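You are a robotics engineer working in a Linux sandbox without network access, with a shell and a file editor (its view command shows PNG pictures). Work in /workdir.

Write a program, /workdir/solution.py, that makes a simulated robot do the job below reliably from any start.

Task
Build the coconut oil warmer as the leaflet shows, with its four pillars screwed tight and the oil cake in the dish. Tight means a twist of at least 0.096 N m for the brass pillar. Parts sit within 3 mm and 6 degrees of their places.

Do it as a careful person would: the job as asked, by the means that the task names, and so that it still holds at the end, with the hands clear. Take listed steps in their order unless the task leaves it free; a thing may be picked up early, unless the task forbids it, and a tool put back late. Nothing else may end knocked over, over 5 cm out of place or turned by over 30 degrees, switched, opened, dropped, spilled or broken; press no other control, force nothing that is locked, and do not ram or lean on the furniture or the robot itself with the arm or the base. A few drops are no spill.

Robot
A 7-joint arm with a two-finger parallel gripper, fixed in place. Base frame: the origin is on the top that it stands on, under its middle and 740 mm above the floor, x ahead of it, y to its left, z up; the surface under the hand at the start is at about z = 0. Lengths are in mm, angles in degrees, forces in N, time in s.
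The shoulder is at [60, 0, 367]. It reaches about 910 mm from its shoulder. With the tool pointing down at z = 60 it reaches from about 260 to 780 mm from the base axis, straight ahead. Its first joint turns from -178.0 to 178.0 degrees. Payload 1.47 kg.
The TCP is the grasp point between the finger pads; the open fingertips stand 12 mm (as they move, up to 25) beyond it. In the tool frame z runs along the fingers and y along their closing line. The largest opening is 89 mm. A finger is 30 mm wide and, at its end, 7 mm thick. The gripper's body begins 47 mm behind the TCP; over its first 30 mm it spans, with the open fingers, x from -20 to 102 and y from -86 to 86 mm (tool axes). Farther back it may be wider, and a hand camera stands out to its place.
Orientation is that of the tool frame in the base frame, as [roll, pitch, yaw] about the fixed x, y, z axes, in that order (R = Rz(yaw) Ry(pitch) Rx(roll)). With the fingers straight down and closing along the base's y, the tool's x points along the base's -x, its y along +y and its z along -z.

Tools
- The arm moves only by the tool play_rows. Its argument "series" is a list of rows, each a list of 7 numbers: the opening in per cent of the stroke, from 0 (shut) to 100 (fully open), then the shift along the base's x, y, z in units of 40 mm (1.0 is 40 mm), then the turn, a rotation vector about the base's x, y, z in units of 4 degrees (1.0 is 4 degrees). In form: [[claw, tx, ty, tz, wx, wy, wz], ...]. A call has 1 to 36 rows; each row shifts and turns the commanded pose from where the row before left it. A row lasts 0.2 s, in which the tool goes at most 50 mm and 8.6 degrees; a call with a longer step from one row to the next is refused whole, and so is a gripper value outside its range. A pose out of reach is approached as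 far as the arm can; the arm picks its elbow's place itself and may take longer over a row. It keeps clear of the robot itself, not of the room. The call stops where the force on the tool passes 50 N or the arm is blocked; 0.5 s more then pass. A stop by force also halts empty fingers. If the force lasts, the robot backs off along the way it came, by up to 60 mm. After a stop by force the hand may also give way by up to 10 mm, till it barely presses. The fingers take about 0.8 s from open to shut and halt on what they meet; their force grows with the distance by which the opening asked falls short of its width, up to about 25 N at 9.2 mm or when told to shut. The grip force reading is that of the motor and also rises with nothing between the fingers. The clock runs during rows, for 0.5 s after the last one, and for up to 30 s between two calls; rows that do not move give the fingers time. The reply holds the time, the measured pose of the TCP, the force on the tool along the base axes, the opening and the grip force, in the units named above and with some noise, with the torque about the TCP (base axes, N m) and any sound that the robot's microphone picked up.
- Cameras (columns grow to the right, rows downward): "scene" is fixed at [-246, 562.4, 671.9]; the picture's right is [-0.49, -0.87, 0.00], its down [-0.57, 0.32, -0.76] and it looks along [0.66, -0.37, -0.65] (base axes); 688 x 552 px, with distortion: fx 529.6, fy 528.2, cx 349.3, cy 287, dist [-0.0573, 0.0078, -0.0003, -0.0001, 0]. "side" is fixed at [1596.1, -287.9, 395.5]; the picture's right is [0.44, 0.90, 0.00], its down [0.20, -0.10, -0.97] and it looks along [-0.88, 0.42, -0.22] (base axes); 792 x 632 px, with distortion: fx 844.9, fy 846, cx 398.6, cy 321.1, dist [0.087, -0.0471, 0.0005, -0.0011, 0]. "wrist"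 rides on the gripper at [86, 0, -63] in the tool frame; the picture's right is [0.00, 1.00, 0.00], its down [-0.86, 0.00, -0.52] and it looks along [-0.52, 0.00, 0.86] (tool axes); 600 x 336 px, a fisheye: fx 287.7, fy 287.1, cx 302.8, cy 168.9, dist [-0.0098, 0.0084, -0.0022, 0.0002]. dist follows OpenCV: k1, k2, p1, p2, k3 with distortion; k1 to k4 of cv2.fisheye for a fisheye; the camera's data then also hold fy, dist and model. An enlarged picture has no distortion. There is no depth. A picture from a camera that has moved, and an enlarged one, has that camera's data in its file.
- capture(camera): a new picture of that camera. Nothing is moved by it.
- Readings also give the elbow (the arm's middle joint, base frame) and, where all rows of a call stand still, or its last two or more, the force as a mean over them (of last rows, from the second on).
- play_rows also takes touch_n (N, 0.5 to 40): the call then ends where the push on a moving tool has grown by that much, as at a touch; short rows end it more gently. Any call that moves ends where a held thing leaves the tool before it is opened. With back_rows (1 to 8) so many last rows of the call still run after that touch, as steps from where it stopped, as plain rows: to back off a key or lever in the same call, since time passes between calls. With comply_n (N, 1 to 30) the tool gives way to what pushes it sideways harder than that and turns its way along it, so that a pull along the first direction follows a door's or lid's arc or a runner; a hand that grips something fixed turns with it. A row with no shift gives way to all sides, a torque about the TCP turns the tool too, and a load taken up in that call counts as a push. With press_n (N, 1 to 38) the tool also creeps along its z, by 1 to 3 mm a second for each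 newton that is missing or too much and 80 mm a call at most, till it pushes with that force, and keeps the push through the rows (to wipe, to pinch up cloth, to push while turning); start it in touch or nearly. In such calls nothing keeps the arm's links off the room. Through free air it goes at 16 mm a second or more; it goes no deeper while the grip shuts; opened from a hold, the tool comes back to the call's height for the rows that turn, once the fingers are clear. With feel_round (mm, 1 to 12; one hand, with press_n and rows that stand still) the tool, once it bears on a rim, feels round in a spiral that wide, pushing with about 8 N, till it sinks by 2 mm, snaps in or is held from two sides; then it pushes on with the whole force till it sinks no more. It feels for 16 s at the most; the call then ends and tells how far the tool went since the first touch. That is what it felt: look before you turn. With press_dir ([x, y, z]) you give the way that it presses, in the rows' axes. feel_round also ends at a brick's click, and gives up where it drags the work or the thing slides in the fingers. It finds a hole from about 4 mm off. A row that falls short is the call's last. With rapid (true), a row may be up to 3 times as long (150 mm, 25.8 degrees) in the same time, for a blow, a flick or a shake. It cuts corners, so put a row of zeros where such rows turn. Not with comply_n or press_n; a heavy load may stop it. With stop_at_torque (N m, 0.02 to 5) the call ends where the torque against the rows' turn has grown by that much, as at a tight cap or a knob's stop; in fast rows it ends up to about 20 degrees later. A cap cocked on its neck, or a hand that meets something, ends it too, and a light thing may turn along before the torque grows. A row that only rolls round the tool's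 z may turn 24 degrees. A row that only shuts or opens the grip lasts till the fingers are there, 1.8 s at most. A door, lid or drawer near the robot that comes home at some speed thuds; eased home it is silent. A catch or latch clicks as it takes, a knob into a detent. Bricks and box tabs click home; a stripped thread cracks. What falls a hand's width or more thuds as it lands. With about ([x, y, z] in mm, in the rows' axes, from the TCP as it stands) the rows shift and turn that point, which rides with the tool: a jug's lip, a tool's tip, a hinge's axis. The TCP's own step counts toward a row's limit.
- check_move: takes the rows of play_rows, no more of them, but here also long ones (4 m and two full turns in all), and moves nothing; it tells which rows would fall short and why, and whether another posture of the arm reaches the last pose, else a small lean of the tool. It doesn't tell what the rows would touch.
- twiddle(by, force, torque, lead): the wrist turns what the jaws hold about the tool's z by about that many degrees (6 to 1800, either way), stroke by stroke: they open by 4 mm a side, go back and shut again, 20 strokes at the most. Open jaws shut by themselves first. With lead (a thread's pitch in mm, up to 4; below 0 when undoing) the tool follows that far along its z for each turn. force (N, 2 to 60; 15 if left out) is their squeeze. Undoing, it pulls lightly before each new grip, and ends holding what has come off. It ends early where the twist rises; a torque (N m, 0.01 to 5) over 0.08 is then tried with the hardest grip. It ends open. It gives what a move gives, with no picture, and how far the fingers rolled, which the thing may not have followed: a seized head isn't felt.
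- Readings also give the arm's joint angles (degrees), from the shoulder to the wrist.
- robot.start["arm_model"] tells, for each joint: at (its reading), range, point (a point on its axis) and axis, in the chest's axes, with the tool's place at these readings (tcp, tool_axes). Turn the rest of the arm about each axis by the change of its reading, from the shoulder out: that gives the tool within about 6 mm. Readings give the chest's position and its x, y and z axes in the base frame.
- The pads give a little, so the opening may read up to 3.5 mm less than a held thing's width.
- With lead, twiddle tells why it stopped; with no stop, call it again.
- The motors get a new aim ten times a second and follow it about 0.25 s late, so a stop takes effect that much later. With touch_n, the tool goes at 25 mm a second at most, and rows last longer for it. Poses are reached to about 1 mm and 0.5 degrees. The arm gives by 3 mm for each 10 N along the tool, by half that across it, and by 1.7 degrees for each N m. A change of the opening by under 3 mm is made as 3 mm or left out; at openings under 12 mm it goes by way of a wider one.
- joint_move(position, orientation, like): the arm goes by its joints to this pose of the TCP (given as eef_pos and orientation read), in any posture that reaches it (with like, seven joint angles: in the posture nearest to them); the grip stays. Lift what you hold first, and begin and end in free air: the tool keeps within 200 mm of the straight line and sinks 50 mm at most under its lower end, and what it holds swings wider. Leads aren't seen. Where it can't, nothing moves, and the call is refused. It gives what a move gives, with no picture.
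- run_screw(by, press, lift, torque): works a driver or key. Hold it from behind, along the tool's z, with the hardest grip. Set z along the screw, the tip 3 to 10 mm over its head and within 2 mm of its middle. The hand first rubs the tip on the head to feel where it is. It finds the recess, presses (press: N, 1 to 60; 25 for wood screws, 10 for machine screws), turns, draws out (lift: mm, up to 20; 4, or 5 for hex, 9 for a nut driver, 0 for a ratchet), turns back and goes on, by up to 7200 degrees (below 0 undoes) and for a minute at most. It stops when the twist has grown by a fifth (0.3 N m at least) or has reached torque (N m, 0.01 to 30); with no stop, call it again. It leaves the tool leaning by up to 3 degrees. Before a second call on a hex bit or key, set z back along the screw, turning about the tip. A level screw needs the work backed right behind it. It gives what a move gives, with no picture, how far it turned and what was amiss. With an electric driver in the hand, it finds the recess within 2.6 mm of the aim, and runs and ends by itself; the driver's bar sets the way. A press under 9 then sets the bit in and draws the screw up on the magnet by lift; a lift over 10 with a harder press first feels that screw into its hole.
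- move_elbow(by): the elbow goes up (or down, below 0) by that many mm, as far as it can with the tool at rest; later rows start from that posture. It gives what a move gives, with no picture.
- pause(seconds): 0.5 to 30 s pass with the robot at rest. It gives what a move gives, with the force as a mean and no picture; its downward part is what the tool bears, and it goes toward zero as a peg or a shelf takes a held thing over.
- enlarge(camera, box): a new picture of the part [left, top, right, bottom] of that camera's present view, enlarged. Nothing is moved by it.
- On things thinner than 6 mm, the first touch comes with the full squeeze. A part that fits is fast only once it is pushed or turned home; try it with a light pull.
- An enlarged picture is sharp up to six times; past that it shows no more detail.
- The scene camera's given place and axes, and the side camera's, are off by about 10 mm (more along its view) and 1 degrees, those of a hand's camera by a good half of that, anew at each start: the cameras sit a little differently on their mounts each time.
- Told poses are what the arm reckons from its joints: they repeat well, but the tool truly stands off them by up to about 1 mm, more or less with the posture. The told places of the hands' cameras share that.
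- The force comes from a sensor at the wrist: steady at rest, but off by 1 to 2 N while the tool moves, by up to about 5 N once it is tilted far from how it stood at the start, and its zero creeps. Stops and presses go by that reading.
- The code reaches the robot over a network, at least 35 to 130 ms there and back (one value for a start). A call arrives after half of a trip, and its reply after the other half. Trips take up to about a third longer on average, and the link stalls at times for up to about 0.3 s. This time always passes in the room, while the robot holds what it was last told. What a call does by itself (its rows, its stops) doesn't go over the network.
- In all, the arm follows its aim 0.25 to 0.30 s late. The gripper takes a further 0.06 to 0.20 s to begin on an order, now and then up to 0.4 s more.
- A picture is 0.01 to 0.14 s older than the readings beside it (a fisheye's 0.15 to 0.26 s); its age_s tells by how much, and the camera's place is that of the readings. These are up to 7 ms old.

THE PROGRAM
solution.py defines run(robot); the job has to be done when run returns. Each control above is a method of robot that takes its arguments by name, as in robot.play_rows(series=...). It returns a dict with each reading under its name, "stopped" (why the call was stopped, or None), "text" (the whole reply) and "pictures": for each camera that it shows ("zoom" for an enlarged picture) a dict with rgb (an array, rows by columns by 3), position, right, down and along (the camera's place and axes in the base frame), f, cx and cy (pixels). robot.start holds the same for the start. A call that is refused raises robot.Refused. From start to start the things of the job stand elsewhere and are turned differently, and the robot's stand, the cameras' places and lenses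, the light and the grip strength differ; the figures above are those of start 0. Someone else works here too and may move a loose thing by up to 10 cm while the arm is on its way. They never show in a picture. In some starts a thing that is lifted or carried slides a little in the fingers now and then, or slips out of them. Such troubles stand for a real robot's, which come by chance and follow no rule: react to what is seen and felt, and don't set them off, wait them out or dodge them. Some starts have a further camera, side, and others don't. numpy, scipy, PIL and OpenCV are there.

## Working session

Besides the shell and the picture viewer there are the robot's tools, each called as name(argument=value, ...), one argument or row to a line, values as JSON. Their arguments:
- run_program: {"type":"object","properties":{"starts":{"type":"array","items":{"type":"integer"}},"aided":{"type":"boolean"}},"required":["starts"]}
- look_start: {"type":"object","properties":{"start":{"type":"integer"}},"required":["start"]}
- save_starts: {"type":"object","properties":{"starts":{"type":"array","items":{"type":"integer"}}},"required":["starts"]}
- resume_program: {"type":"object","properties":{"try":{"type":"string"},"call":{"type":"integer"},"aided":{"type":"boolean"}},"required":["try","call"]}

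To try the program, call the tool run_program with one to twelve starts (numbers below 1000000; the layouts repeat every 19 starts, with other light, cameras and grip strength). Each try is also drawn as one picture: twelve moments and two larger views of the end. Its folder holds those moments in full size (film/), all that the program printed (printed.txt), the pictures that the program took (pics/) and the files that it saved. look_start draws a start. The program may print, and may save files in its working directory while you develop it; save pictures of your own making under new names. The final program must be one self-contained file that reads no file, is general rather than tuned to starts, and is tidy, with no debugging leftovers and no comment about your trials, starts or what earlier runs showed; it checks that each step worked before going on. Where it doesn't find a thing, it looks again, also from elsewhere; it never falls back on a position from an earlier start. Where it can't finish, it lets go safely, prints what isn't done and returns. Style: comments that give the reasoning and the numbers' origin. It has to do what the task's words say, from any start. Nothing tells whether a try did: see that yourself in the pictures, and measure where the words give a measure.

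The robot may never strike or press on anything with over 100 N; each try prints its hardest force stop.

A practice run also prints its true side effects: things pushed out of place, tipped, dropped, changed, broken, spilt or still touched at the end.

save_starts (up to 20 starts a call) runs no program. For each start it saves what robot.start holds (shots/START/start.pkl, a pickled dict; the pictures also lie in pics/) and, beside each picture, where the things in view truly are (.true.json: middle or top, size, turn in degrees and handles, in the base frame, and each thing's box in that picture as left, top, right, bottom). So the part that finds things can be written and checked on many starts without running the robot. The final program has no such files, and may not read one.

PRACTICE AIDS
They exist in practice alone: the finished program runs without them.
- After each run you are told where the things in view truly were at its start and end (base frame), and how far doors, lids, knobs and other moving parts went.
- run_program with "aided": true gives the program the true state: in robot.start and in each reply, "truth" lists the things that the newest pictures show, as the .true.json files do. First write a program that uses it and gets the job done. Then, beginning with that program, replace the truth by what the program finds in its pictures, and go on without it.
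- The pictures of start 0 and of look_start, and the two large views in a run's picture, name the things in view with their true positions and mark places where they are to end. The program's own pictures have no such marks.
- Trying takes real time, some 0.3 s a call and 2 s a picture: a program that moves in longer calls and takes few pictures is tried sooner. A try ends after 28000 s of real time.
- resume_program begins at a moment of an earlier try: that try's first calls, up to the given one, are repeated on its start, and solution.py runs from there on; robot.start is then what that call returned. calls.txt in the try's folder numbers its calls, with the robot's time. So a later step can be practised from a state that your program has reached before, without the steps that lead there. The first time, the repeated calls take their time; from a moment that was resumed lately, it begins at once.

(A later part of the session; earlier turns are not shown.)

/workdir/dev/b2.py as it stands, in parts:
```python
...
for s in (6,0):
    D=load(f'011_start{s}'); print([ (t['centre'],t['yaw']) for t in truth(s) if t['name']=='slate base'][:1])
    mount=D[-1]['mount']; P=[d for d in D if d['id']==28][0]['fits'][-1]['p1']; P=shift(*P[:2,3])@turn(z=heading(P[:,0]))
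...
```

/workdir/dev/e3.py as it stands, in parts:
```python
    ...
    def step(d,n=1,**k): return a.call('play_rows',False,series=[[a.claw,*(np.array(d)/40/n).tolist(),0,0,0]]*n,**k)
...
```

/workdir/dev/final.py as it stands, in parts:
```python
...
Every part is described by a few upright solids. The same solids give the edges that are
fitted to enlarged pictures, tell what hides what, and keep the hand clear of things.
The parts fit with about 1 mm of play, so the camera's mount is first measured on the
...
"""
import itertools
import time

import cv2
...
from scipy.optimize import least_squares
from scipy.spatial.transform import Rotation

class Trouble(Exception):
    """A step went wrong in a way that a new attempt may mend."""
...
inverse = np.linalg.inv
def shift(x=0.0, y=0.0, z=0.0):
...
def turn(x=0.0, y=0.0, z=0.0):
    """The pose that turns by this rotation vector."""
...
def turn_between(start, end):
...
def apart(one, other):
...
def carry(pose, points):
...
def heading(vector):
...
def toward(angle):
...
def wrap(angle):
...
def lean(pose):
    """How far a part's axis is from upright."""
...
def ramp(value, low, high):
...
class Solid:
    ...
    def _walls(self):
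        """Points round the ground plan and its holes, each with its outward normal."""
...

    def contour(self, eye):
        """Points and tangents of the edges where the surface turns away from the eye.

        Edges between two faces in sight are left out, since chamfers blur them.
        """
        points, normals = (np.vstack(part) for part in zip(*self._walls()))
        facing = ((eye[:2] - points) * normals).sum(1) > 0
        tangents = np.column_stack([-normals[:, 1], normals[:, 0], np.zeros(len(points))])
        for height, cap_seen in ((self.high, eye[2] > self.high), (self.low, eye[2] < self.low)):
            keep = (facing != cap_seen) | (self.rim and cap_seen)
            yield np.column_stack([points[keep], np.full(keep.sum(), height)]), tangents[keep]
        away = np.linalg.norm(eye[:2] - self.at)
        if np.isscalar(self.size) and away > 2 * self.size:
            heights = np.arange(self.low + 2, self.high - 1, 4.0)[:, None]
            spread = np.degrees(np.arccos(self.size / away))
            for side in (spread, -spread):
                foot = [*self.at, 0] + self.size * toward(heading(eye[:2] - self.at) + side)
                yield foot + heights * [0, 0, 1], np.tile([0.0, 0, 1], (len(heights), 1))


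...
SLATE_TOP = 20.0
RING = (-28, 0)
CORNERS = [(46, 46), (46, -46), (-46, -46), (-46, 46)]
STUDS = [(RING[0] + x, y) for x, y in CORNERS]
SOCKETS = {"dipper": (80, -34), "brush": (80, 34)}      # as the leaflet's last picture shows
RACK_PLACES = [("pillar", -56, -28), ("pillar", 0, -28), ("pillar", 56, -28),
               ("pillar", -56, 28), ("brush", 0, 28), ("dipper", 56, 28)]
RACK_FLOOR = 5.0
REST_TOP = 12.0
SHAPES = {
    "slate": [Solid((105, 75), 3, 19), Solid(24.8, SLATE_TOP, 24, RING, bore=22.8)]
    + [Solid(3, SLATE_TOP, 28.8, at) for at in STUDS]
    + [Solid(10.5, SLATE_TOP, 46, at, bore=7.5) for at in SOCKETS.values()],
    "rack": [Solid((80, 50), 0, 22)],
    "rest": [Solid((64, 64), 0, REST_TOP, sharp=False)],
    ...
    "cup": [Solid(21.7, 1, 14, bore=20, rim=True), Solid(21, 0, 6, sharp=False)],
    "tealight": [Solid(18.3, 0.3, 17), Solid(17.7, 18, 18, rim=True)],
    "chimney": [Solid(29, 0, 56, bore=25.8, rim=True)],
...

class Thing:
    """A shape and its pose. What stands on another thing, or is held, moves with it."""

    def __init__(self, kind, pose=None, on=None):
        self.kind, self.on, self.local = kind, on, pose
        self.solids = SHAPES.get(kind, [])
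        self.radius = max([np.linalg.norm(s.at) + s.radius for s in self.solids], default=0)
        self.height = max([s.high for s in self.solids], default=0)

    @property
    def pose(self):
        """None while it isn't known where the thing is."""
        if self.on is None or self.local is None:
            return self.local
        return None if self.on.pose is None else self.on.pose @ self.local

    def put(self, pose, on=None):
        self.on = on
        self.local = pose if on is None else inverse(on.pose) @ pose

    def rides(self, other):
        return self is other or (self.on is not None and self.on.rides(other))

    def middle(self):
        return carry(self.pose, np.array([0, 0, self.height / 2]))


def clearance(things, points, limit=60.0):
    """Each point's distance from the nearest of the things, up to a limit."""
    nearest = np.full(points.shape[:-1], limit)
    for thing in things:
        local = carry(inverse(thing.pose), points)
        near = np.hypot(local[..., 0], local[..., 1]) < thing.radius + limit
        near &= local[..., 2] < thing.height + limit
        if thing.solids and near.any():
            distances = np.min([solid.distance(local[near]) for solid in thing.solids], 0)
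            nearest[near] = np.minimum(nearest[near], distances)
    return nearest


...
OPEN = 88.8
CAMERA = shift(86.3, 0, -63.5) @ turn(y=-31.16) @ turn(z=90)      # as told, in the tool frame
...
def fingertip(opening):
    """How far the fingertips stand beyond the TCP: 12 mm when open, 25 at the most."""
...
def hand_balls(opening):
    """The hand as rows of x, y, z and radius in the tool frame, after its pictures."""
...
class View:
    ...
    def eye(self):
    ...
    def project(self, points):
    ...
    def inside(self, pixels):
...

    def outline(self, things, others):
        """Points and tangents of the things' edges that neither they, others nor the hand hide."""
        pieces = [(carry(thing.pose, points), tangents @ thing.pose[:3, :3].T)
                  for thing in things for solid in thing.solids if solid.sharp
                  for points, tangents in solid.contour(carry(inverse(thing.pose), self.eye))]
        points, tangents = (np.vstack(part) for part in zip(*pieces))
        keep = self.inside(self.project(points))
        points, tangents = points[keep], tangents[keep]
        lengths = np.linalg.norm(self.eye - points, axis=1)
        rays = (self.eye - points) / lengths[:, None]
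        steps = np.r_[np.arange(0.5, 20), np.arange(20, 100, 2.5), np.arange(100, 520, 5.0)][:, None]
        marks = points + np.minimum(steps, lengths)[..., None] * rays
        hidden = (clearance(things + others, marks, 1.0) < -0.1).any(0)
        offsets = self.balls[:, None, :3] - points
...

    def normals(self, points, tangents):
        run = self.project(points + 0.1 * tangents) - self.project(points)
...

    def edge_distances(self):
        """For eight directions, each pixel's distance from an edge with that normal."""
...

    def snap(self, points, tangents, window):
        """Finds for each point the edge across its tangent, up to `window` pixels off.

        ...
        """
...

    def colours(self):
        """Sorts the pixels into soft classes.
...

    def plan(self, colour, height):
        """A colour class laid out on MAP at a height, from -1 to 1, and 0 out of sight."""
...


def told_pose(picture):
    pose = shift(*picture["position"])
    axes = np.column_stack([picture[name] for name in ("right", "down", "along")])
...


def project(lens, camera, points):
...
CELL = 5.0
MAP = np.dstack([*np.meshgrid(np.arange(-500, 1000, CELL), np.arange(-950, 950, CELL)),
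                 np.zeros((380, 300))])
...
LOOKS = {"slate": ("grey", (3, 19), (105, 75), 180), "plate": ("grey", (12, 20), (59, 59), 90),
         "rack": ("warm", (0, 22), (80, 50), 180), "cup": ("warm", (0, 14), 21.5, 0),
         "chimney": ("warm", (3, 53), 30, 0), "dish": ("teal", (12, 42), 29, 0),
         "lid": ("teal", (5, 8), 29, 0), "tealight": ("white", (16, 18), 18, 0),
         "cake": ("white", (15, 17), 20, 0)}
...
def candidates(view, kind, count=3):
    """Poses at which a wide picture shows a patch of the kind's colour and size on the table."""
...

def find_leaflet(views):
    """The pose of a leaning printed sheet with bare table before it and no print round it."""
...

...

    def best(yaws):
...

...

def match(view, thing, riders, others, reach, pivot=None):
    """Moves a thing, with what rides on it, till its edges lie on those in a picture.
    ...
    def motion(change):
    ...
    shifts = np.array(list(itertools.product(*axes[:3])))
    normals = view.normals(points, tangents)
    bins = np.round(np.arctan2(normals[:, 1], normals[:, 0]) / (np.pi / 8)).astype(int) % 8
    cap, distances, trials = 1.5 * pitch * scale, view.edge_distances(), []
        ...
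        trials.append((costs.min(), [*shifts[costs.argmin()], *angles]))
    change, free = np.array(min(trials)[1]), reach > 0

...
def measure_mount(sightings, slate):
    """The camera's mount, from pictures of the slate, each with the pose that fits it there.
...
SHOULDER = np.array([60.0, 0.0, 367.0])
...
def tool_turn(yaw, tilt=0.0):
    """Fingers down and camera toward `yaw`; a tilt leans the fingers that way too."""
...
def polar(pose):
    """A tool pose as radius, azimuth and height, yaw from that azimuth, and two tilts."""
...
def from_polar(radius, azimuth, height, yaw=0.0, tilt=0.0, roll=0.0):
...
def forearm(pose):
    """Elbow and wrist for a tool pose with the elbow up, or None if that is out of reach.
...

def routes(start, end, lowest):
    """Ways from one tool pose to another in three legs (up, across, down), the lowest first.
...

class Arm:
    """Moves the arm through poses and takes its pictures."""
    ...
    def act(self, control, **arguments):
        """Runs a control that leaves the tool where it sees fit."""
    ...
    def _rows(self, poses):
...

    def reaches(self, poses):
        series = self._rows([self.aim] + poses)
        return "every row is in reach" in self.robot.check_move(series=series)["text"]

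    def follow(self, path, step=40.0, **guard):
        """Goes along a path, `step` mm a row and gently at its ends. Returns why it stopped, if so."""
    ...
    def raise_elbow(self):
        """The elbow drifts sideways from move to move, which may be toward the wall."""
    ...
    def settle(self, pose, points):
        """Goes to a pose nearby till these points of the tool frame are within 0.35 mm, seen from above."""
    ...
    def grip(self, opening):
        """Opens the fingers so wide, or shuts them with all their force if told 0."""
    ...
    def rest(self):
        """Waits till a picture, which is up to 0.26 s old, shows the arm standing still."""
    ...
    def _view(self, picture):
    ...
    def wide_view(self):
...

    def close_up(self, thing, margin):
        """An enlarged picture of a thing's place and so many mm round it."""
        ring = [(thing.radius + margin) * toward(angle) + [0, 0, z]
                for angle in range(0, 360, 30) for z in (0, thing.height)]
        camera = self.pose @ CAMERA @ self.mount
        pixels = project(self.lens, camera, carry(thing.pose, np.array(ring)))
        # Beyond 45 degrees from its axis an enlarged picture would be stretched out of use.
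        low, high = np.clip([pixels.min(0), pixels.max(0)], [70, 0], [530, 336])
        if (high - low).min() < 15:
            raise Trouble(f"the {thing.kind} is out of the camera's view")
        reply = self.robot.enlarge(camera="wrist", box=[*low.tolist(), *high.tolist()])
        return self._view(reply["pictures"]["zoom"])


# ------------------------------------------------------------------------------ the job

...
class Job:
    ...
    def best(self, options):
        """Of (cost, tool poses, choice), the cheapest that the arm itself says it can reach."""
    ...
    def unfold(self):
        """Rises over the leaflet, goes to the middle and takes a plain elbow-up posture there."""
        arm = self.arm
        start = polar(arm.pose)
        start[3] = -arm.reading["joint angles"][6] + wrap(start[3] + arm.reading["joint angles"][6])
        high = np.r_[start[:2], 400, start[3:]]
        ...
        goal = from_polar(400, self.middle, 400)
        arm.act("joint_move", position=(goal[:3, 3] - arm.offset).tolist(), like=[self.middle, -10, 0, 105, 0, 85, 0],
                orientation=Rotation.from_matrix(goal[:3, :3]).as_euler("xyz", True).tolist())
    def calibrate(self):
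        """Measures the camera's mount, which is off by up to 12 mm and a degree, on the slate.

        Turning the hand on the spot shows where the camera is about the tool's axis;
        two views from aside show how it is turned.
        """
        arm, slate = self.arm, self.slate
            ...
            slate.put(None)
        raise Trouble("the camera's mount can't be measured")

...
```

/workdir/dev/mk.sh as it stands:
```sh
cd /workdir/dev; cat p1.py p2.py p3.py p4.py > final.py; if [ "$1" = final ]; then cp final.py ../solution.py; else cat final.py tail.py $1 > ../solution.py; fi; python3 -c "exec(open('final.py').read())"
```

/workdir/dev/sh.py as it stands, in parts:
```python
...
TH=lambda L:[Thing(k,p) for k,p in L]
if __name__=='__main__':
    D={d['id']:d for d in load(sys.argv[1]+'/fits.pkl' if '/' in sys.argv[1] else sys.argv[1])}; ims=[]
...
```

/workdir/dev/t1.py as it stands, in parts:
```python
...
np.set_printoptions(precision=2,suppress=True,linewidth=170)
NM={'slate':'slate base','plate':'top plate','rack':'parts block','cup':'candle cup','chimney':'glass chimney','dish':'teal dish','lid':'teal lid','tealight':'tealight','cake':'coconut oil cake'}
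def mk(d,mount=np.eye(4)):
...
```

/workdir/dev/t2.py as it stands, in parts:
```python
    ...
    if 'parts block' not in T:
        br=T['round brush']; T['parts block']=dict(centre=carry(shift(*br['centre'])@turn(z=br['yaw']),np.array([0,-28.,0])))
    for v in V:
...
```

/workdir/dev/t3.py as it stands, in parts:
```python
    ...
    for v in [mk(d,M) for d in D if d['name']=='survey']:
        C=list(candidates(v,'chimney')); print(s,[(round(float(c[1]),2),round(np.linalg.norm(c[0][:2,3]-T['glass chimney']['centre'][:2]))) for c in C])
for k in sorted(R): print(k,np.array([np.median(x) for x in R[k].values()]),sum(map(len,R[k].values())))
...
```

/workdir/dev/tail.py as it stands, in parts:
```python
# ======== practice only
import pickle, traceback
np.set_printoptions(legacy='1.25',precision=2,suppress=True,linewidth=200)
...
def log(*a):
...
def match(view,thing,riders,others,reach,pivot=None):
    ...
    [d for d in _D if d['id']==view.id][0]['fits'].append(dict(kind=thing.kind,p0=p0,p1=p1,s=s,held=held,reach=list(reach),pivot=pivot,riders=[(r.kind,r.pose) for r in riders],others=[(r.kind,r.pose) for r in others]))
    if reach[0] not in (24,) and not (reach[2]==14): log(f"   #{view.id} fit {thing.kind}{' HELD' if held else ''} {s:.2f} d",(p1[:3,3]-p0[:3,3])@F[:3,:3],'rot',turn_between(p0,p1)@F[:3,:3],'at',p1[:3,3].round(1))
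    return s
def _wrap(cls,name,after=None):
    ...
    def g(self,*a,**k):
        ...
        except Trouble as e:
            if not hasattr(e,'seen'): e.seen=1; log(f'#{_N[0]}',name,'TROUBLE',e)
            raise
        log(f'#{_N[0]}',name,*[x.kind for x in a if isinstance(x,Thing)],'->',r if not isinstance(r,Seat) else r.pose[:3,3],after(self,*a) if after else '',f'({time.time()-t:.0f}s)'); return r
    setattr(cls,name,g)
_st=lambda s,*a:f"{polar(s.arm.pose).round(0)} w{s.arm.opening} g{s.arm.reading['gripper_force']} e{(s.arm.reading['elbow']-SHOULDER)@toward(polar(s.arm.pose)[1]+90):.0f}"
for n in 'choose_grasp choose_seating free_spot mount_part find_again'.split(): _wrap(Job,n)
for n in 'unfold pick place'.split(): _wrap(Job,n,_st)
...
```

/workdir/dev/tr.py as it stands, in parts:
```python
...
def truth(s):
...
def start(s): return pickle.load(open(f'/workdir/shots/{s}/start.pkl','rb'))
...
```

View /workdir/v/a.png

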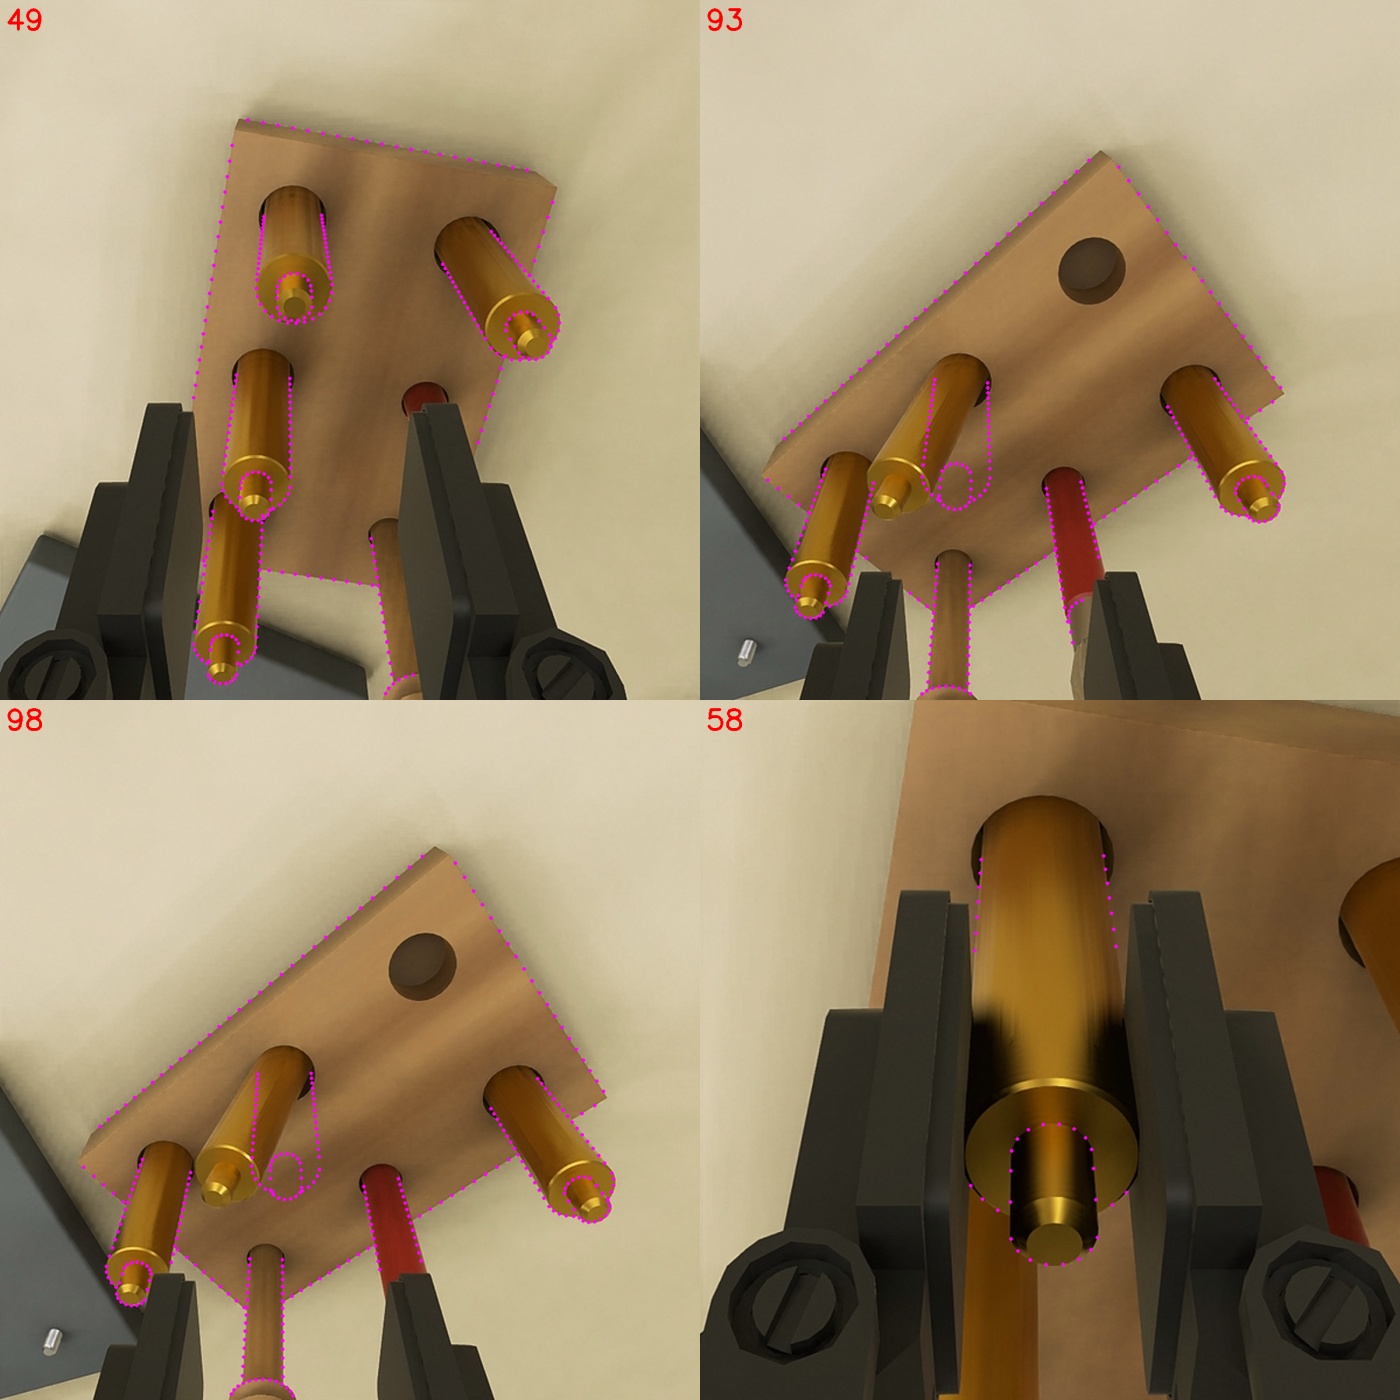

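```bash
cd /workdir/dev; cp p4.py p4_old.py; python3 - <<'E'
def sub(f,a,b,n=1):
    s=open(f).read(); assert s.count(a)>=1,(f,a); open(f,'w').write(s.replace(a,b) if n==0 else s.replace(a,b,n))
def cut(f,a,b,new):
    s=open(f).read(); i=s.index(a); j=s.index(b,i) if b else len(s); open(f,'w').write(s[:i]+new+s[j:])
# ---- p1
sub('p1.py','import itertools\nimport time\n','import heapq\nimport itertools\n')
sub('p1.py','from scipy.spatial.transform','from scipy.sparse.csgraph import dijkstra\nfrom scipy.spatial.transform')
sub('p1.py','''    def contour(self, eye):''','''    def skin(self):
        """Points all over the outer wall, no more than 10 mm apart."""
        ring = np.vstack([points for points, _ in self._walls()])[::2]
        heights = np.linspace(self.low, self.high, int((self.high - self.low) / 10) + 2)
        return np.vstack([np.column_stack([ring, np.full(len(ring), z)]) for z in heights])

    def contour(self, eye):''')
cut('p1.py','class Thing:','def clearance(','''class Thing:
    """A shape and its pose. What stands on another thing, or is held, moves with it."""

    def __init__(self, kind, pose=None, on=None):
        self.kind, self.on, self.local, self.last_seen = kind, on, pose, None
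        self.solids = SHAPES.get(kind, [])
        self.radius = max([np.linalg.norm(s.at) + s.radius for s in self.solids], default=0)
        self.height = max([s.high for s in self.solids], default=0)
        self.round = all(np.isscalar(solid.size) for solid in self.solids)

    @property
    def pose(self):
        """None while it isn't known where the thing is."""
        if self.on is None or self.local is None:
            return self.local
        return None if self.on.pose is None else self.on.pose @ self.local

    def put(self, pose, on=None):
        self.on = on
        self.local = pose if on is None else inverse(on.pose) @ pose

    def lose(self):
        self.last_seen = self.middle()
        self.put(None)

    def rides(self, other):
        return self is other or (self.on is not None and self.on.rides(other))

    def middle(self):
        return carry(self.pose, np.array([0, 0, self.height / 2]))

    def skin(self):
        return np.vstack([solid.skin() for solid in self.solids])


''')
# ---- p2
cut('p2.py','    def outline(self','    def normals(','''    def hidden(self, points, things):
        """Which of the points lie in or behind one of the things, or behind the hand."""
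        lengths = np.linalg.norm(self.eye - points, axis=1)
        rays = (self.eye - points) / lengths[:, None]
        steps = np.r_[np.arange(0.5, 20), np.arange(20, 100, 2.5), np.arange(100, 520, 5.0)]
        marks = points + np.minimum(steps[:, None], lengths)[..., None] * rays
        offsets = self.balls[:, None, :3] - points
        along = (offsets * rays).sum(2)
        near = (offsets ** 2).sum(2) - along ** 2 < (self.balls[:, 3:] + 1) ** 2
        # Balls within 35 mm of the lens stand for the camera itself.
        behind_hand = (near & (along > 0) & (along < lengths - 35)).any(0)
        return behind_hand | (clearance(things, marks, 1.0) < -0.1).any(0)

    def outline(self, things, others):
        """Points and tangents of those edges of the things that are in sight."""
        pieces = [(carry(thing.pose, points), tangents @ thing.pose[:3, :3].T)
                  for thing in things for solid in thing.solids if solid.sharp
                  for points, tangents in solid.contour(carry(inverse(thing.pose), self.eye))]
        points, tangents = (np.vstack(part) for part in zip(*pieces))
        keep = self.inside(self.project(points))
        keep[keep] = ~self.hidden(points[keep], things + others)
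        return points[keep], tangents[keep]

''')
sub('p2.py','''    def snap(self''','''    def misfit(self, points, tangents, placed, cap, distances):
        """For each placing of an outline, its mean distance from like edges, as a share of `cap`."""
        normals = self.normals(points, tangents)
        bins = np.round(np.arctan2(normals[:, 1], normals[:, 0]) / (np.pi / 8)).astype(int) % 8
        pixels = self.project(placed)
        seen = self.inside(pixels)
        column, row = np.moveaxis(np.round(pixels * seen[..., None]).astype(int), 2, 0)
        return np.where(seen, np.minimum(distances[bins, row, column] / cap, 1), 1).mean(1)

    def snap(self''')
cut('p2.py','    def plan(self','def told_pose','''    def share(self, colour, points):
        """How much of a colour class shows at each of a grid of points: -1 to 1, 0 out of sight."""
        share = 2 * self.colours()[colour].astype(np.float32) - 1
        return cv2.remap(share, self.project(points).astype(np.float32), None, cv2.INTER_LINEAR)

    def plan(self, colour, height):
        """A colour class laid out on MAP at a height."""
        return self.share(colour, MAP + [0, 0, height])


''')
cut('p2.py','    normals = view.normals(points, tangents)\n    bins','    change, free','''    cap, trials = 1.5 * pitch * scale, []
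    for angles in itertools.product(*axes[3:]):
        placed = carry(motion([0, 0, 0, *angles]), points) + (shifts @ pivot[:3, :3].T)[:, None]
        costs = view.misfit(points, tangents, placed, cap, view.edge_distances())
        trials.append((costs.min(), [*shifts[costs.argmin()], *angles]))
''')
sub('p2.py','''def find_leaflet(views):''','''def colour_of(part):
    """Pillars, dipper and brush, which aren't looked for one by one at first, are all warm."""
    return LOOKS.get(part.kind, ["warm"])[0]


def stray_patches(view, part, slate, others):
    """Places where a wide picture shows the part's colour, and nothing known accounts for it."""
    stray = view.plan(colour_of(part), 12) > 0.2
    stray[stray] = np.linalg.norm(MAP[stray] - view.eye * [1, 1, 0], axis=1) < 450
    cells = MAP[stray] + [0, 0, 12]
    rays = (view.eye - cells) / (view.eye[2] - 12)
    # A part may lie on the slate, so only what stands above its top counts against that.
    stray[stray] = ~(view.hidden(cells - 8 * rays, others) | view.hidden(cells + 9 * rays, [slate]))
    _, _, sizes, centres = cv2.connectedComponentsWithStats(stray.astype(np.uint8))
    areas = sizes[:, cv2.CC_STAT_AREA] * CELL ** 2
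    full = 2 * part.radius * max(part.height, 2 * part.radius)
    return [MAP[0, 0] + [*CELL * centre, 0] for centre, area in zip(centres, areas)
            if 0.15 * full < area < 2.5 * full]


def resting_poses(view, part, others, place, reach):
    """The poses that best match a picture, of all in which a fallen part may lie near a place.

    At each spot and in each attitude the part is let down on what is known to be there.
    """
    pitch = 2.5
    span = reach + np.hypot(part.radius, part.height / 2) + pitch
    run = np.arange(-span, span + pitch, pitch)
    levels = np.arange(0, 170, 2.0)
    columns = np.stack(np.meshgrid(place[0] + run, place[1] + run, levels, indexing="ij"), -1)
    ground = ((clearance(others, columns, 1.0) < 0.5) * levels).max(2)
    offsets = np.array(list(itertools.product(np.arange(-reach, reach + 1, 4.0), repeat=2)))

    # Edges of what is known speak neither for nor against a pose.
    scale = view.scale(place)
    cap, distances = 4 * scale, view.edge_distances().copy()
    explained = np.zeros(distances.shape[1:], np.uint8)
    for pixel in view.project(view.outline(others, [])[0]):
        cv2.circle(explained, np.round(pixel).astype(int), int(2.5 * scale), 1, -1)
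    distances[:, explained > 0] = np.maximum(distances[:, explained > 0], 0.6 * cap)

    leans = (0, 15, 30, 50, 72, 90, 108, 130, 155, 180) if part.round else (0, 14, 30)
    attitudes = [turn(z=yaw) @ turn(y=angle) @ turn(z=spin) for angle in leans
                 for yaw in np.linspace(0, 360, int((36 if part.round else 20) * np.sin(np.radians(angle))) + 1, False)
                 for spin in ([0] if part.round else range(0, 90, 8))]
    skin, trials = part.skin() - [0, 0, part.height / 2], []
    for attitude in attitudes:
        turned = carry(attitude, skin)
        cells = np.round((offsets[:, None] + turned[:, :2] + span) / pitch).astype(int)
        heights = (ground[cells[..., 0], cells[..., 1]] - turned[:, 2]).max(1)
        middles = np.column_stack([place[:2] + offsets, heights])
        centre = np.median(middles, 0)
        model = Thing(part.kind, shift(*centre) @ attitude @ shift(z=-part.height / 2))
        points, tangents = (array[::len(array) // 60 + 1] for array in view.outline([model], []))
        if len(points) > 15:
            costs = view.misfit(points, tangents, points + (middles - centre)[:, None], cap, distances)
            body = middles[:, None] + 0.7 * turned[::len(turned) // 30 + 1]
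            costs -= 0.25 * view.share(colour_of(part), body).mean(1)
            trials.append((costs.min(), shift(*middles[costs.argmin()] - centre) @ model.pose))
    poses = []
    for _, pose in sorted(trials, key=lambda trial: trial[0]):
        if all(apart(pose, other) > 15 or pose[:3, 2] @ other[:3, 2] < 0.93 for other in poses):
            poses.append(pose)
    return poses[:6]


def find_leaflet(views):''')
# ---- p3
cut('p3.py','def routes(','class Arm','''def stride(start, end):
    """How far the hand's outer parts go between two polar poses: sideways, and in all."""
    change = end - start
    arc = np.radians(change[..., 1]) * (start[..., 0] + end[..., 0]) / 2
    sideways = np.hypot(change[..., 0], arc) + 1.7 * np.linalg.norm(change[..., 3:], axis=-1)
    return sideways, np.hypot(sideways, change[..., 2])


''')
sub('p3.py','''    def reaches(self, poses):
        series = self._rows([self.aim] + poses)
''','''    def reaches(self, path):
        """The arm's own word on a path, which is thinned to the rows that one call takes."""
        series = self._rows([self.aim] + path[::-(len(path) // 36 + 1)][::-1])
''')
cut('p3.py','    def close_up(',None,'''    def close_up(self, thing, margin):
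        """An enlarged picture of a thing's place and so many mm round it; None if out of view."""
        ring = [(thing.radius + margin) * toward(angle) + [0, 0, z]
                for angle in range(0, 360, 30) for z in (-margin / 2, thing.height + margin / 2)]
        return self.enlarge(carry(thing.pose, np.array(ring)))

    def enlarge(self, points):
        pixels = project(self.lens, self.pose @ CAMERA @ self.mount, points)
        # Beyond 45 degrees from its axis an enlarged picture would be stretched out of use.
        low, high = np.clip([pixels.min(0), pixels.max(0)], [70, 0], [530, 336])
        if (high - low).min() < 15:
            return None
        reply = self.robot.enlarge(camera="wrist", box=[*low.tolist(), *high.tolist()])
        return self._view(reply["pictures"]["zoom"])
''')
E
cat > p4.py <<'E'


# ------------------------------------------------------------------------------ keeping clear

ROOM = 22.0             # kept round the hand on its way, for what the shapes leave out
OVER_LOOSE = 175.0      # a TCP this high clears the racked brush (133 mm) with the fingertips


class World:
    """What stands where, and how much room it leaves."""

    def __init__(self, hand):
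        self.hand = hand
        self.loose = [Thing(kind) for kind in LOOKS]
        fixtures = [Thing("leaflet"), Thing("rest"), Thing("stand", np.eye(4))]
        self.things = self.loose + fixtures
        self.things += [Thing(kind, shift(x, y, RACK_FLOOR), self["rack"]) for kind, x, y in RACK_PLACES]
        self.table = []         # places where things have lain, so where the table surely is

    def __getitem__(self, kind):
        return next(thing for thing in self.things if thing.kind == kind)

    @property
    def held(self):
        return next((thing for thing in self.things if thing.on is self.hand), None)

    def known(self, but=None):
        """The things whose poses are known, without `but` and what rides on it."""
        return [thing for thing in self.things if thing.pose is not None and not thing.rides(but)]

    def fit(self, view, thing, reach, pivot=None):
        riders = [other for other in self.things if other is not thing and other.rides(thing)]
        return match(view, thing, riders, self.known(but=thing), reach, pivot)

    def room(self, poses, balls, but=None):
        """At each tool pose, the balls' least gap from things and wall, and from the table."""
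        centres = np.array([carry(pose, balls[:, :3]) for pose in poses])
        things = [thing for thing in self.known(but=self.hand) if thing is not but]
        gaps, leaflet = clearance(things, centres, 80.0), self["leaflet"].pose
        if leaflet is not None:
            # The leaflet has its back to the wall, which is 290 mm or more behind its foot.
            behind = (centres - leaflet[:3, 3]) @ toward(heading(leaflet[:, 0]) + 90)
            gaps = np.minimum(gaps, 280 - behind)
        return (gaps - balls[:, 3]).min(1), (centres[..., 2] - balls[:, 3]).min(1)

    def arm_fits(self, poses):
        """Whether the poses are in reach, with the 55 mm thick forearm clear of the leaflet."""
        links = [forearm(pose) for pose in poses]
        if any(link is None for link in links):
            return False
        leaflet = [thing for thing in self.known() if thing.kind == "leaflet"]
        return clearance(leaflet, np.linspace(*np.swapaxes(links, 0, 1), 8), 80.0).min() > 65

    def routes(self, start, goal, balls):
        """Clear ways between two tool poses, each as a list of legs, the best first.

        The legs join points over either end and in the middle of the arm's reach, where the
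        tool can turn and tilt freely. A load is carried low, in case it slips. The empty
        hand rather goes over the tallest loose thing, in case that has been moved.
        """
        a, b = polar(start), polar(goal)
        nodes = [end + [0, 0, rise, 0, 0, 0] for rise in range(0, 220, 24) for end in (a, b)]
        for share, radius, height in itertools.product((0, 0.5, 1), (330, 440, 560), range(150, 420, 50)):
            node = a + share * (b - a)
            nodes.append(np.r_[radius, node[1], height, node[3:]])

        def gaps(poses):
            return np.minimum(*self.room(poses, balls))

        # Near its ends a way may be as tight as they are, and has to open out from there.
        leaving, arriving = np.minimum(gaps([start, goal]) - 1, 6)

        def clear(steps):
            poses = [from_polar(*step) for step in steps]
            needed = np.minimum(leaving + stride(a, steps)[0] / 2, arriving + stride(b, steps)[0] / 2)
            inner = [pose for pose in poses[::2] if apart(pose, start) > 30]
            return ((not inner or self.arm_fits(inner))
                    and (gaps(poses) >= np.minimum(needed, ROOM)).all())

        nodes = np.array(nodes[:2] + [node for node in nodes[2:] if clear(node[None])])
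        sideways, lengths = stride(nodes[:, None], nodes)
        heights = (nodes[:, None, 2] + nodes[:, 2]) / 2
        toll = heights / 150 if self.held else 2 * ramp(OVER_LOOSE - heights, 0, 50)
        costs, legs = lengths + toll * sideways + 30, {}
        while True:
            totals, onward = dijkstra(costs, indices=1, return_predecessors=True)
            if np.isinf(totals[0]):
                return
            hops, here = [], 0
            while here != 1:
                hops.append((here, onward[here]))
                here = onward[here]
            for i, j in hops:
                if (i, j) not in legs:
                    steps = np.linspace(nodes[i], nodes[j], int(lengths[i, j] / 12) + 2)
                    legs[i, j] = [from_polar(*step) for step in steps[1:]] if clear(steps) else None
            blocked = [hop for hop in hops if legs[hop] is None]
            if not blocked:
                yield [legs[hop] for hop in hops]
            for i, j in blocked or [max(hops, key=lambda hop: lengths[hop])]:
                costs[i, j] = costs[j, i] = np.inf

    def free_spots(self):
        """Bare places between those where things have lain, the roomiest in easy reach first."""
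        spots = np.array([a + share * (b - a) for a, b in itertools.combinations(self.table, 2)
                          for share in np.linspace(0, 1, 9)])
        gaps = np.min([clearance(self.known(but=self.hand), spots + [0, 0, z], 110.0)
                       for z in (8, 80)], 0)
        radii = np.linalg.norm((spots - SHOULDER)[:, :2], axis=1)
        merits = gaps - np.maximum(np.abs(radii - 500) - 100, 0) / 2
        for _ in range(3):
            spot = spots[merits.argmax()]
            yield spot
            merits[np.linalg.norm(spots - spot, axis=1) < 80] = -np.inf


# ------------------------------------------------------------------------------ looking about

SURE = 0.65             # right fits bear out 0.75 or more of their edges, wrong ones under 0.6


class Scout:
    """Takes the arm from place to place, and keeps the world's poses true to its pictures."""

    def __init__(self, robot, arm, world):
        self.arm, self.world, self.slate = arm, world, world["slate"]
        self.calibrated = False
        # The scene camera is aimed at the middle of the work, well clear of the walls.
        scene = robot.start["pictures"]["scene"]
        place, along = np.array(scene["position"]), np.array(scene["along"])
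        self.middle = heading(place - along * place[2] / along[2] - SHOULDER)

    def try_travel(self, goal, opening=OPEN):
        """Goes to a pose and comes to rest there. False, and no move, if there is no clear way."""
        arm, load = self.arm, self.world.held
        if load is None:
            extra = hand_balls(opening)
        else:
            skin = carry(load.local, load.skin()[::2])
            extra = np.column_stack([skin, np.ones(len(skin))])
        routes = self.world.routes(arm.aim, goal, np.vstack([hand_balls(arm.opening), extra]))
        for legs in itertools.islice(routes, 12):
            if arm.reaches(sum(legs, [])):
                if load is None:
                    arm.claw = 100 * opening / OPEN
                for leg in legs:
                    arm.go(leg, 32.0 if load else 45.0)
                arm.raise_elbow()
                arm.rest()
                return True
        return False

    def travel(self, goal, opening=OPEN):
        if not self.try_travel(goal, opening):
            raise Trouble("there is no clear way for the arm")

    @staticmethod
    def lookout(radius, azimuth, yaw=0.0):
        """A pose from which the camera looks down on a place from about 0.5 m."""
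        return from_polar(np.interp(radius, [150, 700], [375, 590]), azimuth, 400, yaw,
                          tilt=np.interp(radius, [150, 560], [8, 31]) * (yaw == 0))

    def lookouts(self, near=None):
        """Over a place and from either side of it, then all round."""
        if near is not None:
            radius, azimuth = polar(shift(*near))[:2]
            yield self.lookout(radius, azimuth)
            for side in (1, -1):
                yield self.lookout(radius, azimuth + 14 * side, 70 * side)
        for aside, radius in itertools.product((0, 25, -25, 55, -55, 85, -85), (230, 640)):
            yield self.lookout(radius, self.middle + aside)

    def sight(self, thing, margin=12.0):
        """Corrects the place of a thing that stands flat. False, and no change, if it isn't there."""
        view, before = self.arm.close_up(thing, margin + 4), thing.local
        if view and self.world.fit(view, thing, [margin, margin, 0, 0, 0, 5 * (not thing.round)]) > SURE:
            return True
        thing.local = before
        return False

    def sight_askew(self, part, reach, pivot=None):
        """Like `sight`, for a part that may lean or lie."""
        view, before = self.arm.close_up(part, 16), part.local
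        pivot = part.pose @ shift(z=part.height / 2) if pivot is None else pivot
        if view and self.world.fit(view, part, reach, pivot) > SURE:
            return True
        part.local = before
        return False

    def identify(self, pose, kind):
        """Takes a close-up of a patch and gives its place to the thing that fits it best."""
        world, (colour, _, _, period) = self.world, LOOKS[kind]
        pose = shift(z=REST_TOP * (kind == "plate")) @ pose
        view, trials = self.arm.close_up(Thing(kind, pose), 20), []
        if view is None:
            return
        rivals = [world[kind]] if period else [thing for thing in world.loose if thing.round
                                               and thing.on is None and colour_of(thing) == colour]
        for rival, spin in itertools.product(rivals, (0, 180) if period == 180 else (0,)):
            before, rival.local = rival.local, pose @ turn(z=spin)
            support = world.fit(view, rival, [16, 16, 0, 0, 0, 7 * bool(period)])
            if not self.calibrated:
                support = world.fit(view, rival, [3, 3, 14, 2, 2, 1])
            trials.append((support, rival, rival.pose))
            rival.local = before
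        support, winner, pose = max(trials, key=lambda trial: trial[0])
        if support > SURE and winner.pose is None:
            winner.put(pose)
            world.table.append(pose[:3, 3] * [1, 1, 0])
            if kind == "plate":
                world["rest"].put(shift(z=-REST_TOP) @ pose)

    def spot(self, view, thing):
        """Looks in a wide picture, and closer where it seems so, for a thing upright on the table."""
        for pose in candidates(view, thing.kind):
            covered = view.hidden(pose[None, :3, 3] + [0, 0, 10], self.world.known())[0]
            if thing.pose is None and not covered:
                self.identify(pose, thing.kind)

    def spot_fallen(self, view, part, likely):
        """Looks for a part in any attitude: where it was last, then wherever its colour shows."""
        others = self.world.known()
        patches = stray_patches(view, part, self.slate, [t for t in others if t is not self.slate])
        patches.sort(key=lambda patch: np.linalg.norm(patch - part.last_seen))
        finds = []
        for place in [part.last_seen * [1, 1, 0]] + patches[:3]:
            span = 50 + np.hypot(part.radius, part.height / 2)
            view = self.arm.enlarge(place + list(itertools.product((-span, span), (-span, span), (0, 110))))
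            if view is None:
                continue
            for pose in likely + resting_poses(view, part, others, place, 44):
                part.put(pose)
                reach = [4, 4, 4, 10, 10, 5 * (not part.round)]
                support = self.world.fit(view, part, reach, pose @ shift(z=part.height / 2))
                body = part.middle() + 0.7 * (carry(part.pose, part.skin()) - part.middle())
                if support > SURE and view.share(colour_of(part), body[None]).mean() > -0.3:
                    finds.append((support, part.pose))
                part.put(None)
            if any(support > 0.85 for support, _ in finds):
                break
        if finds:
            part.put(max(finds, key=lambda find: find[0])[1])

    def search(self, things, likely=()):
        """Finds those of the things that are missing. `likely` are poses to try for a fallen one."""
        def missing():
            return [thing for thing in things if thing.local is None]

        for lookout in self.lookouts(missing()[0].last_seen) if missing() else ():
            if not self.try_travel(lookout):
                continue
            view = self.arm.wide_view()
            for thing in missing():
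                if thing.kind in LOOKS:
                    self.spot(view, thing)
            for thing in missing():
                if thing.kind in GRIPS and thing.last_seen is not None and self.slate.local is not None:
                    self.spot_fallen(view, thing, list(likely))
            if not missing():
                return
        if missing():
            raise Trouble(f"the {missing()[0].kind} is nowhere to be seen")

    def review(self):
        """After a touch that wasn't expected, checks the loose things round the hand."""
        place = self.arm.pose[:3, 3] * [1, 1, 0]
        if self.try_travel(next(self.lookouts(place))):
            for thing in self.world.loose:
                if (thing.on is None and thing.pose is not None and lean(thing.pose) < 1
                        and apart(thing.pose, shift(*place)) < 200 and not self.sight(thing)):
                    thing.lose()

    def unfold(self):
        """Rises over the leaflet, goes to the middle and takes a plain elbow-up posture there."""
        arm = self.arm
        high, last_joint = polar(arm.pose), arm.reading["joint angles"][6]
        high[2:4] = 400, wrap(high[3] + last_joint) - last_joint
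        arm.follow([from_polar(*high)])
        arm.follow([from_polar(*step) for step in np.linspace(high, [400, self.middle, 400, 0, 0, 0], 20)])
        goal = from_polar(400, self.middle, 400)
        arm.act("joint_move", position=(goal[:3, 3] - arm.offset).tolist(),
                orientation=Rotation.from_matrix(goal[:3, :3]).as_euler("xyz", True).tolist(),
                like=[self.middle, -15, 0, 120, 0, 75, 0])

    def calibrate(self):
        """Measures the camera's mount, which is off by up to 12 mm and a degree, on the slate.

        Turning the hand on the spot shows where the camera is about the tool's axis;
        two views from aside show how it is turned.
        """
        arm, slate = self.arm, self.slate
        slate.put(None)
        self.search([slate])
        radius, azimuth = polar(slate.pose)[:2]
        aside, views = np.degrees(80 / radius), []
        for swing, height, yaw in ((aside, 300, 0), (-aside, 300, 0),
                                   (0, 170, 0), (0, 170, -115), (0, 170, 115)):
            self.travel(from_polar(radius, azimuth + swing, height, yaw))
            views.append(arm.close_up(slate, 10))
        for _ in range(2):
            flat = shift(*slate.pose[:2, 3]) @ turn(z=heading(slate.pose[:, 0]))
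            sightings = []
            for view in views:
                slate.put(flat)
                self.world.fit(view, slate, [24, 24, 0, 0, 0, 4])
                if self.world.fit(view, slate, [3, 3, 14, 2, 2, 1]) > SURE:
                    sightings.append((view, slate.pose))
            if len(sightings) < 3:
                break
            mount, miss = measure_mount(sightings, slate)
            for view in views:
                view.mount = mount
        if len(sightings) < len(views) or miss > 0.5:
            raise Trouble("the camera's mount can't be measured")
        arm.mount, self.calibrated = mount, True

    def survey(self):
        """Finds the loose things and the leaflet, which tells where the wall is."""
        views = []
        for lookout in itertools.islice(self.lookouts(), 2):
            self.travel(lookout)
            views.append(self.arm.wide_view())
            for thing in self.world.loose:
                if thing.pose is None:
                    self.spot(views[-1], thing)
        self.world["leaflet"].put(find_leaflet(views))
E
cat > p5.py <<'E'


# ------------------------------------------------------------------------------ the job

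# How each part is gripped: its width there, and the fingertips' height over its underside.
# Low parts are held high, so that the fingers stay over the rims that they go into. The
# plate is wider than the hand opens, so one finger goes into its middle hole.
GRIPS = {"pillar": (18, 56), "cup": (43.4, 5.5), "tealight": (36.6, 7), "chimney": (58, 34),
         "plate": (41.6, -3), "dish": (58, 22), "cake": (40, 10), "lid": (16, 16.5),
         "dipper": (20, 88), "brush": (16, 96)}
PLATE_GRIP_OFFSET = 38.2        # from the plate's middle to midway between those fingers
HOVER = 80.0            # from so far back along the fingers a part is in mid-picture
STEEPEST = 52.0         # a tool tilted further has its body or camera on the table
TIGHT = 0.16            # N m: well over the 0.096 asked, to allow for the sensor's error
MISHAPS = 7             # so many troubles in one step mean that it can't be done


class Seat:
    """A part's pose on its host, how deep it sinks into its fit there, and how far above
    that it may be let go where the fingers can't follow."""

    def __init__(self, host, local, depth=0, fall=0):
        self.host, self.local, self.depth, self.fall = host, local, depth, fall

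    @property
    def pose(self):
        return self.local if self.host is None else self.host.pose @ self.local

    def holds(self, part):
        """Whether the part is there, to the 3 mm and 6 degrees that the task allows."""
        return apart(part.pose, self.pose) < 3 and lean(part.pose) < 6


def grasp_pose(part, yaw, tilt, bite=0.0):
    """The tool pose that grips a part; the tilt is about the closing line, so the pads lie flat."""
    width, tips = GRIPS[part.kind]
    pose = part.pose @ shift(z=tips) @ tool_turn(yaw, tilt)
    # A tilted finger has a low corner. Gripping near it keeps it off the table.
    if part.kind == "plate":
        return pose @ shift(7 * pose[2, 0], PLATE_GRIP_OFFSET, bite - fingertip(width))
    return pose @ shift(np.clip(30 * pose[2, 0], -10, 10), 0, bite - fingertip(width))


def awkwardness(pose):
    """A cost for tilting the tool, above all sideways, and for turning the last joint far."""
    _, _, _, yaw, tilt, roll = polar(pose)
    if 180 - lean(pose) > STEEPEST:
        return np.inf
    return abs(tilt) * (1 + abs(np.sin(np.radians(yaw)))) + tilt ** 2 / 60 + 2 * abs(roll) + abs(yaw) / 40


class Job:
    def __init__(self, robot):
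        self.robot, self.arm = robot, Arm(robot)
        self.world = World(self.arm.hand)
        self.scout = Scout(robot, self.arm, self.world)
        self.slate = self.world["slate"]
        self.taken_from = None

    def cheapest(self, trials, weigh):
        """Of (cost, choice), the cheapest that has room and that the arm says it can reach.

        `weigh` turns a choice into its further cost, its tool poses and its outcome, or None.
        """
        queue = sorted((cost, n, choice, None) for n, (cost, choice) in enumerate(trials) if cost < np.inf)
        while queue:
            cost, n, choice, poses = heapq.heappop(queue)
            if poses is None:
                weighed = weigh(*choice)
                if weighed:
                    heapq.heappush(queue, (cost + weighed[0], n, weighed[2], weighed[1]))
                continue
            way = np.linspace(polar(self.arm.aim), polar(poses[0]), 6)
            if self.arm.reaches([from_polar(450, *step[1:]) for step in way] + poses):
                return choice
        return None

    # ---- taking a part

    def choose_grasp(self, part):
        """The tool's pose in the part's frame, and its opening.

        Tool and grip are as upright as reach and room allow. A part on its side is thus
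        taken aslant, so that the tool can stand it up by tilting as far the other way.
        """
        width, world = GRIPS[part.kind][0], self.world
        bites = (8, 5.5, 3, 0) if lean(part.pose) > 20 else (0, -2.5, -5)

        def weigh(yaw, tilt):
            for bite, gap in itertools.product(bites, (8, 4)):
                grasp = grasp_pose(part, yaw, tilt, bite)
                poses = [grasp @ shift(z=-back) for back in (HOVER, 45, 25, 10, 0)] + [shift(z=30) @ grasp]
                if not world.arm_fits(poses[::4] + poses[5:]):
                    return None
                balls = hand_balls(width + 2 * gap)
                gaps, floor = (np.min(room) for room in world.room(poses, balls, but=part))
                own = clearance([part], carry(grasp, balls[:, :3])) - balls[:, 3]
                if gaps > 2.5 and floor > 1.5 and own.min() > -1:
                    cost = 2 * max(0, 12 - gaps) + 8 - gap + 8 * (bites[0] - bite)
                    return cost, poses, (inverse(part.pose) @ grasp, width + 2 * gap)
            return None

        angles = itertools.product(range(0, 360, 10 if part.round else 90), range(-140, 141, 5))
        choice = self.cheapest([(awkwardness(grasp_pose(part, yaw, tilt)) + tilt ** 2 / 60, (yaw, tilt))
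                                for yaw, tilt in angles], weigh)
        if choice is None:
            raise Trouble(f"the hand has no way to the {part.kind}")
        return choice

    def locate(self, part):
        """Looks at a part from the pose before its grip, and gives it up for lost if it isn't there."""
        scout, rack = self.scout, self.world["rack"]
        if part.on is rack:
            if not scout.sight(rack):
                return rack.lose()
            # The rack's holes are loose enough for a lean of 12 degrees.
            seen = scout.sight_askew(part, [1.5, 1.5, 0, 13, 13, 0], part.pose)
        elif lean(part.pose) < 0.01:
            seen = scout.sight(part)
        else:
            seen = scout.sight_askew(part, [6, 6, 6, 8, 8, 4 * (not part.round)])
        if not seen:
            part.lose()

    def reach_for(self, grasp):
        """Goes the last stretch along the fingers, ready to stop at a touch."""
        arm = self.arm
        arm.go([grasp @ shift(z=-HOVER)])
        if not arm.follow([grasp], 5.0, touch_n=6):
            arm.settle(grasp, np.zeros((1, 3)))
        elif apart(arm.pose, grasp) < 4:
            arm.go([arm.pose @ shift(z=-1)])
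        else:
            raise Trouble("the fingers met something on their way down")

    def pick(self, part):
        """Takes a part, unless it turns out not to be where it was thought."""
        arm, (width, tips) = self.arm, GRIPS[part.kind]
        grasp, opening = self.choose_grasp(part)
        self.scout.travel(part.pose @ grasp @ shift(z=-HOVER), opening)
        expected = part.pose @ grasp
        self.locate(part)
        if part.pose is None or apart(part.pose @ grasp, expected) > 7:
            return
        self.reach_for(part.pose @ grasp)
        # The cake would keep a dent from 7 N on, and the force grows by 2.7 N a mm.
        arm.grip(width - 2.3 if part.kind == "cake" else 0)
        arm.rest()
        if not self.feels(part) or arm.opening > width + 5:
            raise Trouble(f"the fingers closed to {arm.opening} mm on the {part.kind}")
        self.taken_from = part.pose
        way_out = part.pose[:3, 2] if part.on else np.array([0, 0, 1])
        # The fingers have centred the part between them.
        centre = 0 if part.round else PLATE_GRIP_OFFSET + (width - arm.opening) / 2
        local = inverse(arm.pose) @ part.pose
        part.on, part.local = arm.hand, shift(y=-centre - carry(local, np.array([0, 0, tips]))[1]) @ local
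        arm.go([shift(*30 * way_out) @ arm.aim], 6.0)
        arm.rest()
        self.check_hold(part)

    def feels(self, part):
        """Shut on nothing the motor still pushes, and the cake's light grip doesn't shut further."""
        return self.arm.opening > GRIPS[part.kind][0] - 6 and self.arm.reading["gripper_force"] > 2

    def check_hold(self, part):
        """Sees how a part lies in the fingers, where it may have slid or swung."""
        if not self.feels(part):
            raise Trouble(f"the {part.kind} has slipped out")
        view, before = self.arm.close_up(part, 10), part.local
        pivot = self.arm.pose @ shift(z=fingertip(self.arm.opening) - 8)
        trials = [(SURE, before)]
        for reach in ([4, 1, 4, 1.5, 4], [12, 1, 12, 1.5, 20]):
            part.local = before
            trials.append((self.world.fit(view, part, [*reach, 2 * (not part.round)], pivot), part.local))
            if trials[-1][0] > 0.8:
                break
        part.local = max(trials, key=lambda trial: trial[0])[1]

    # ---- seating a part

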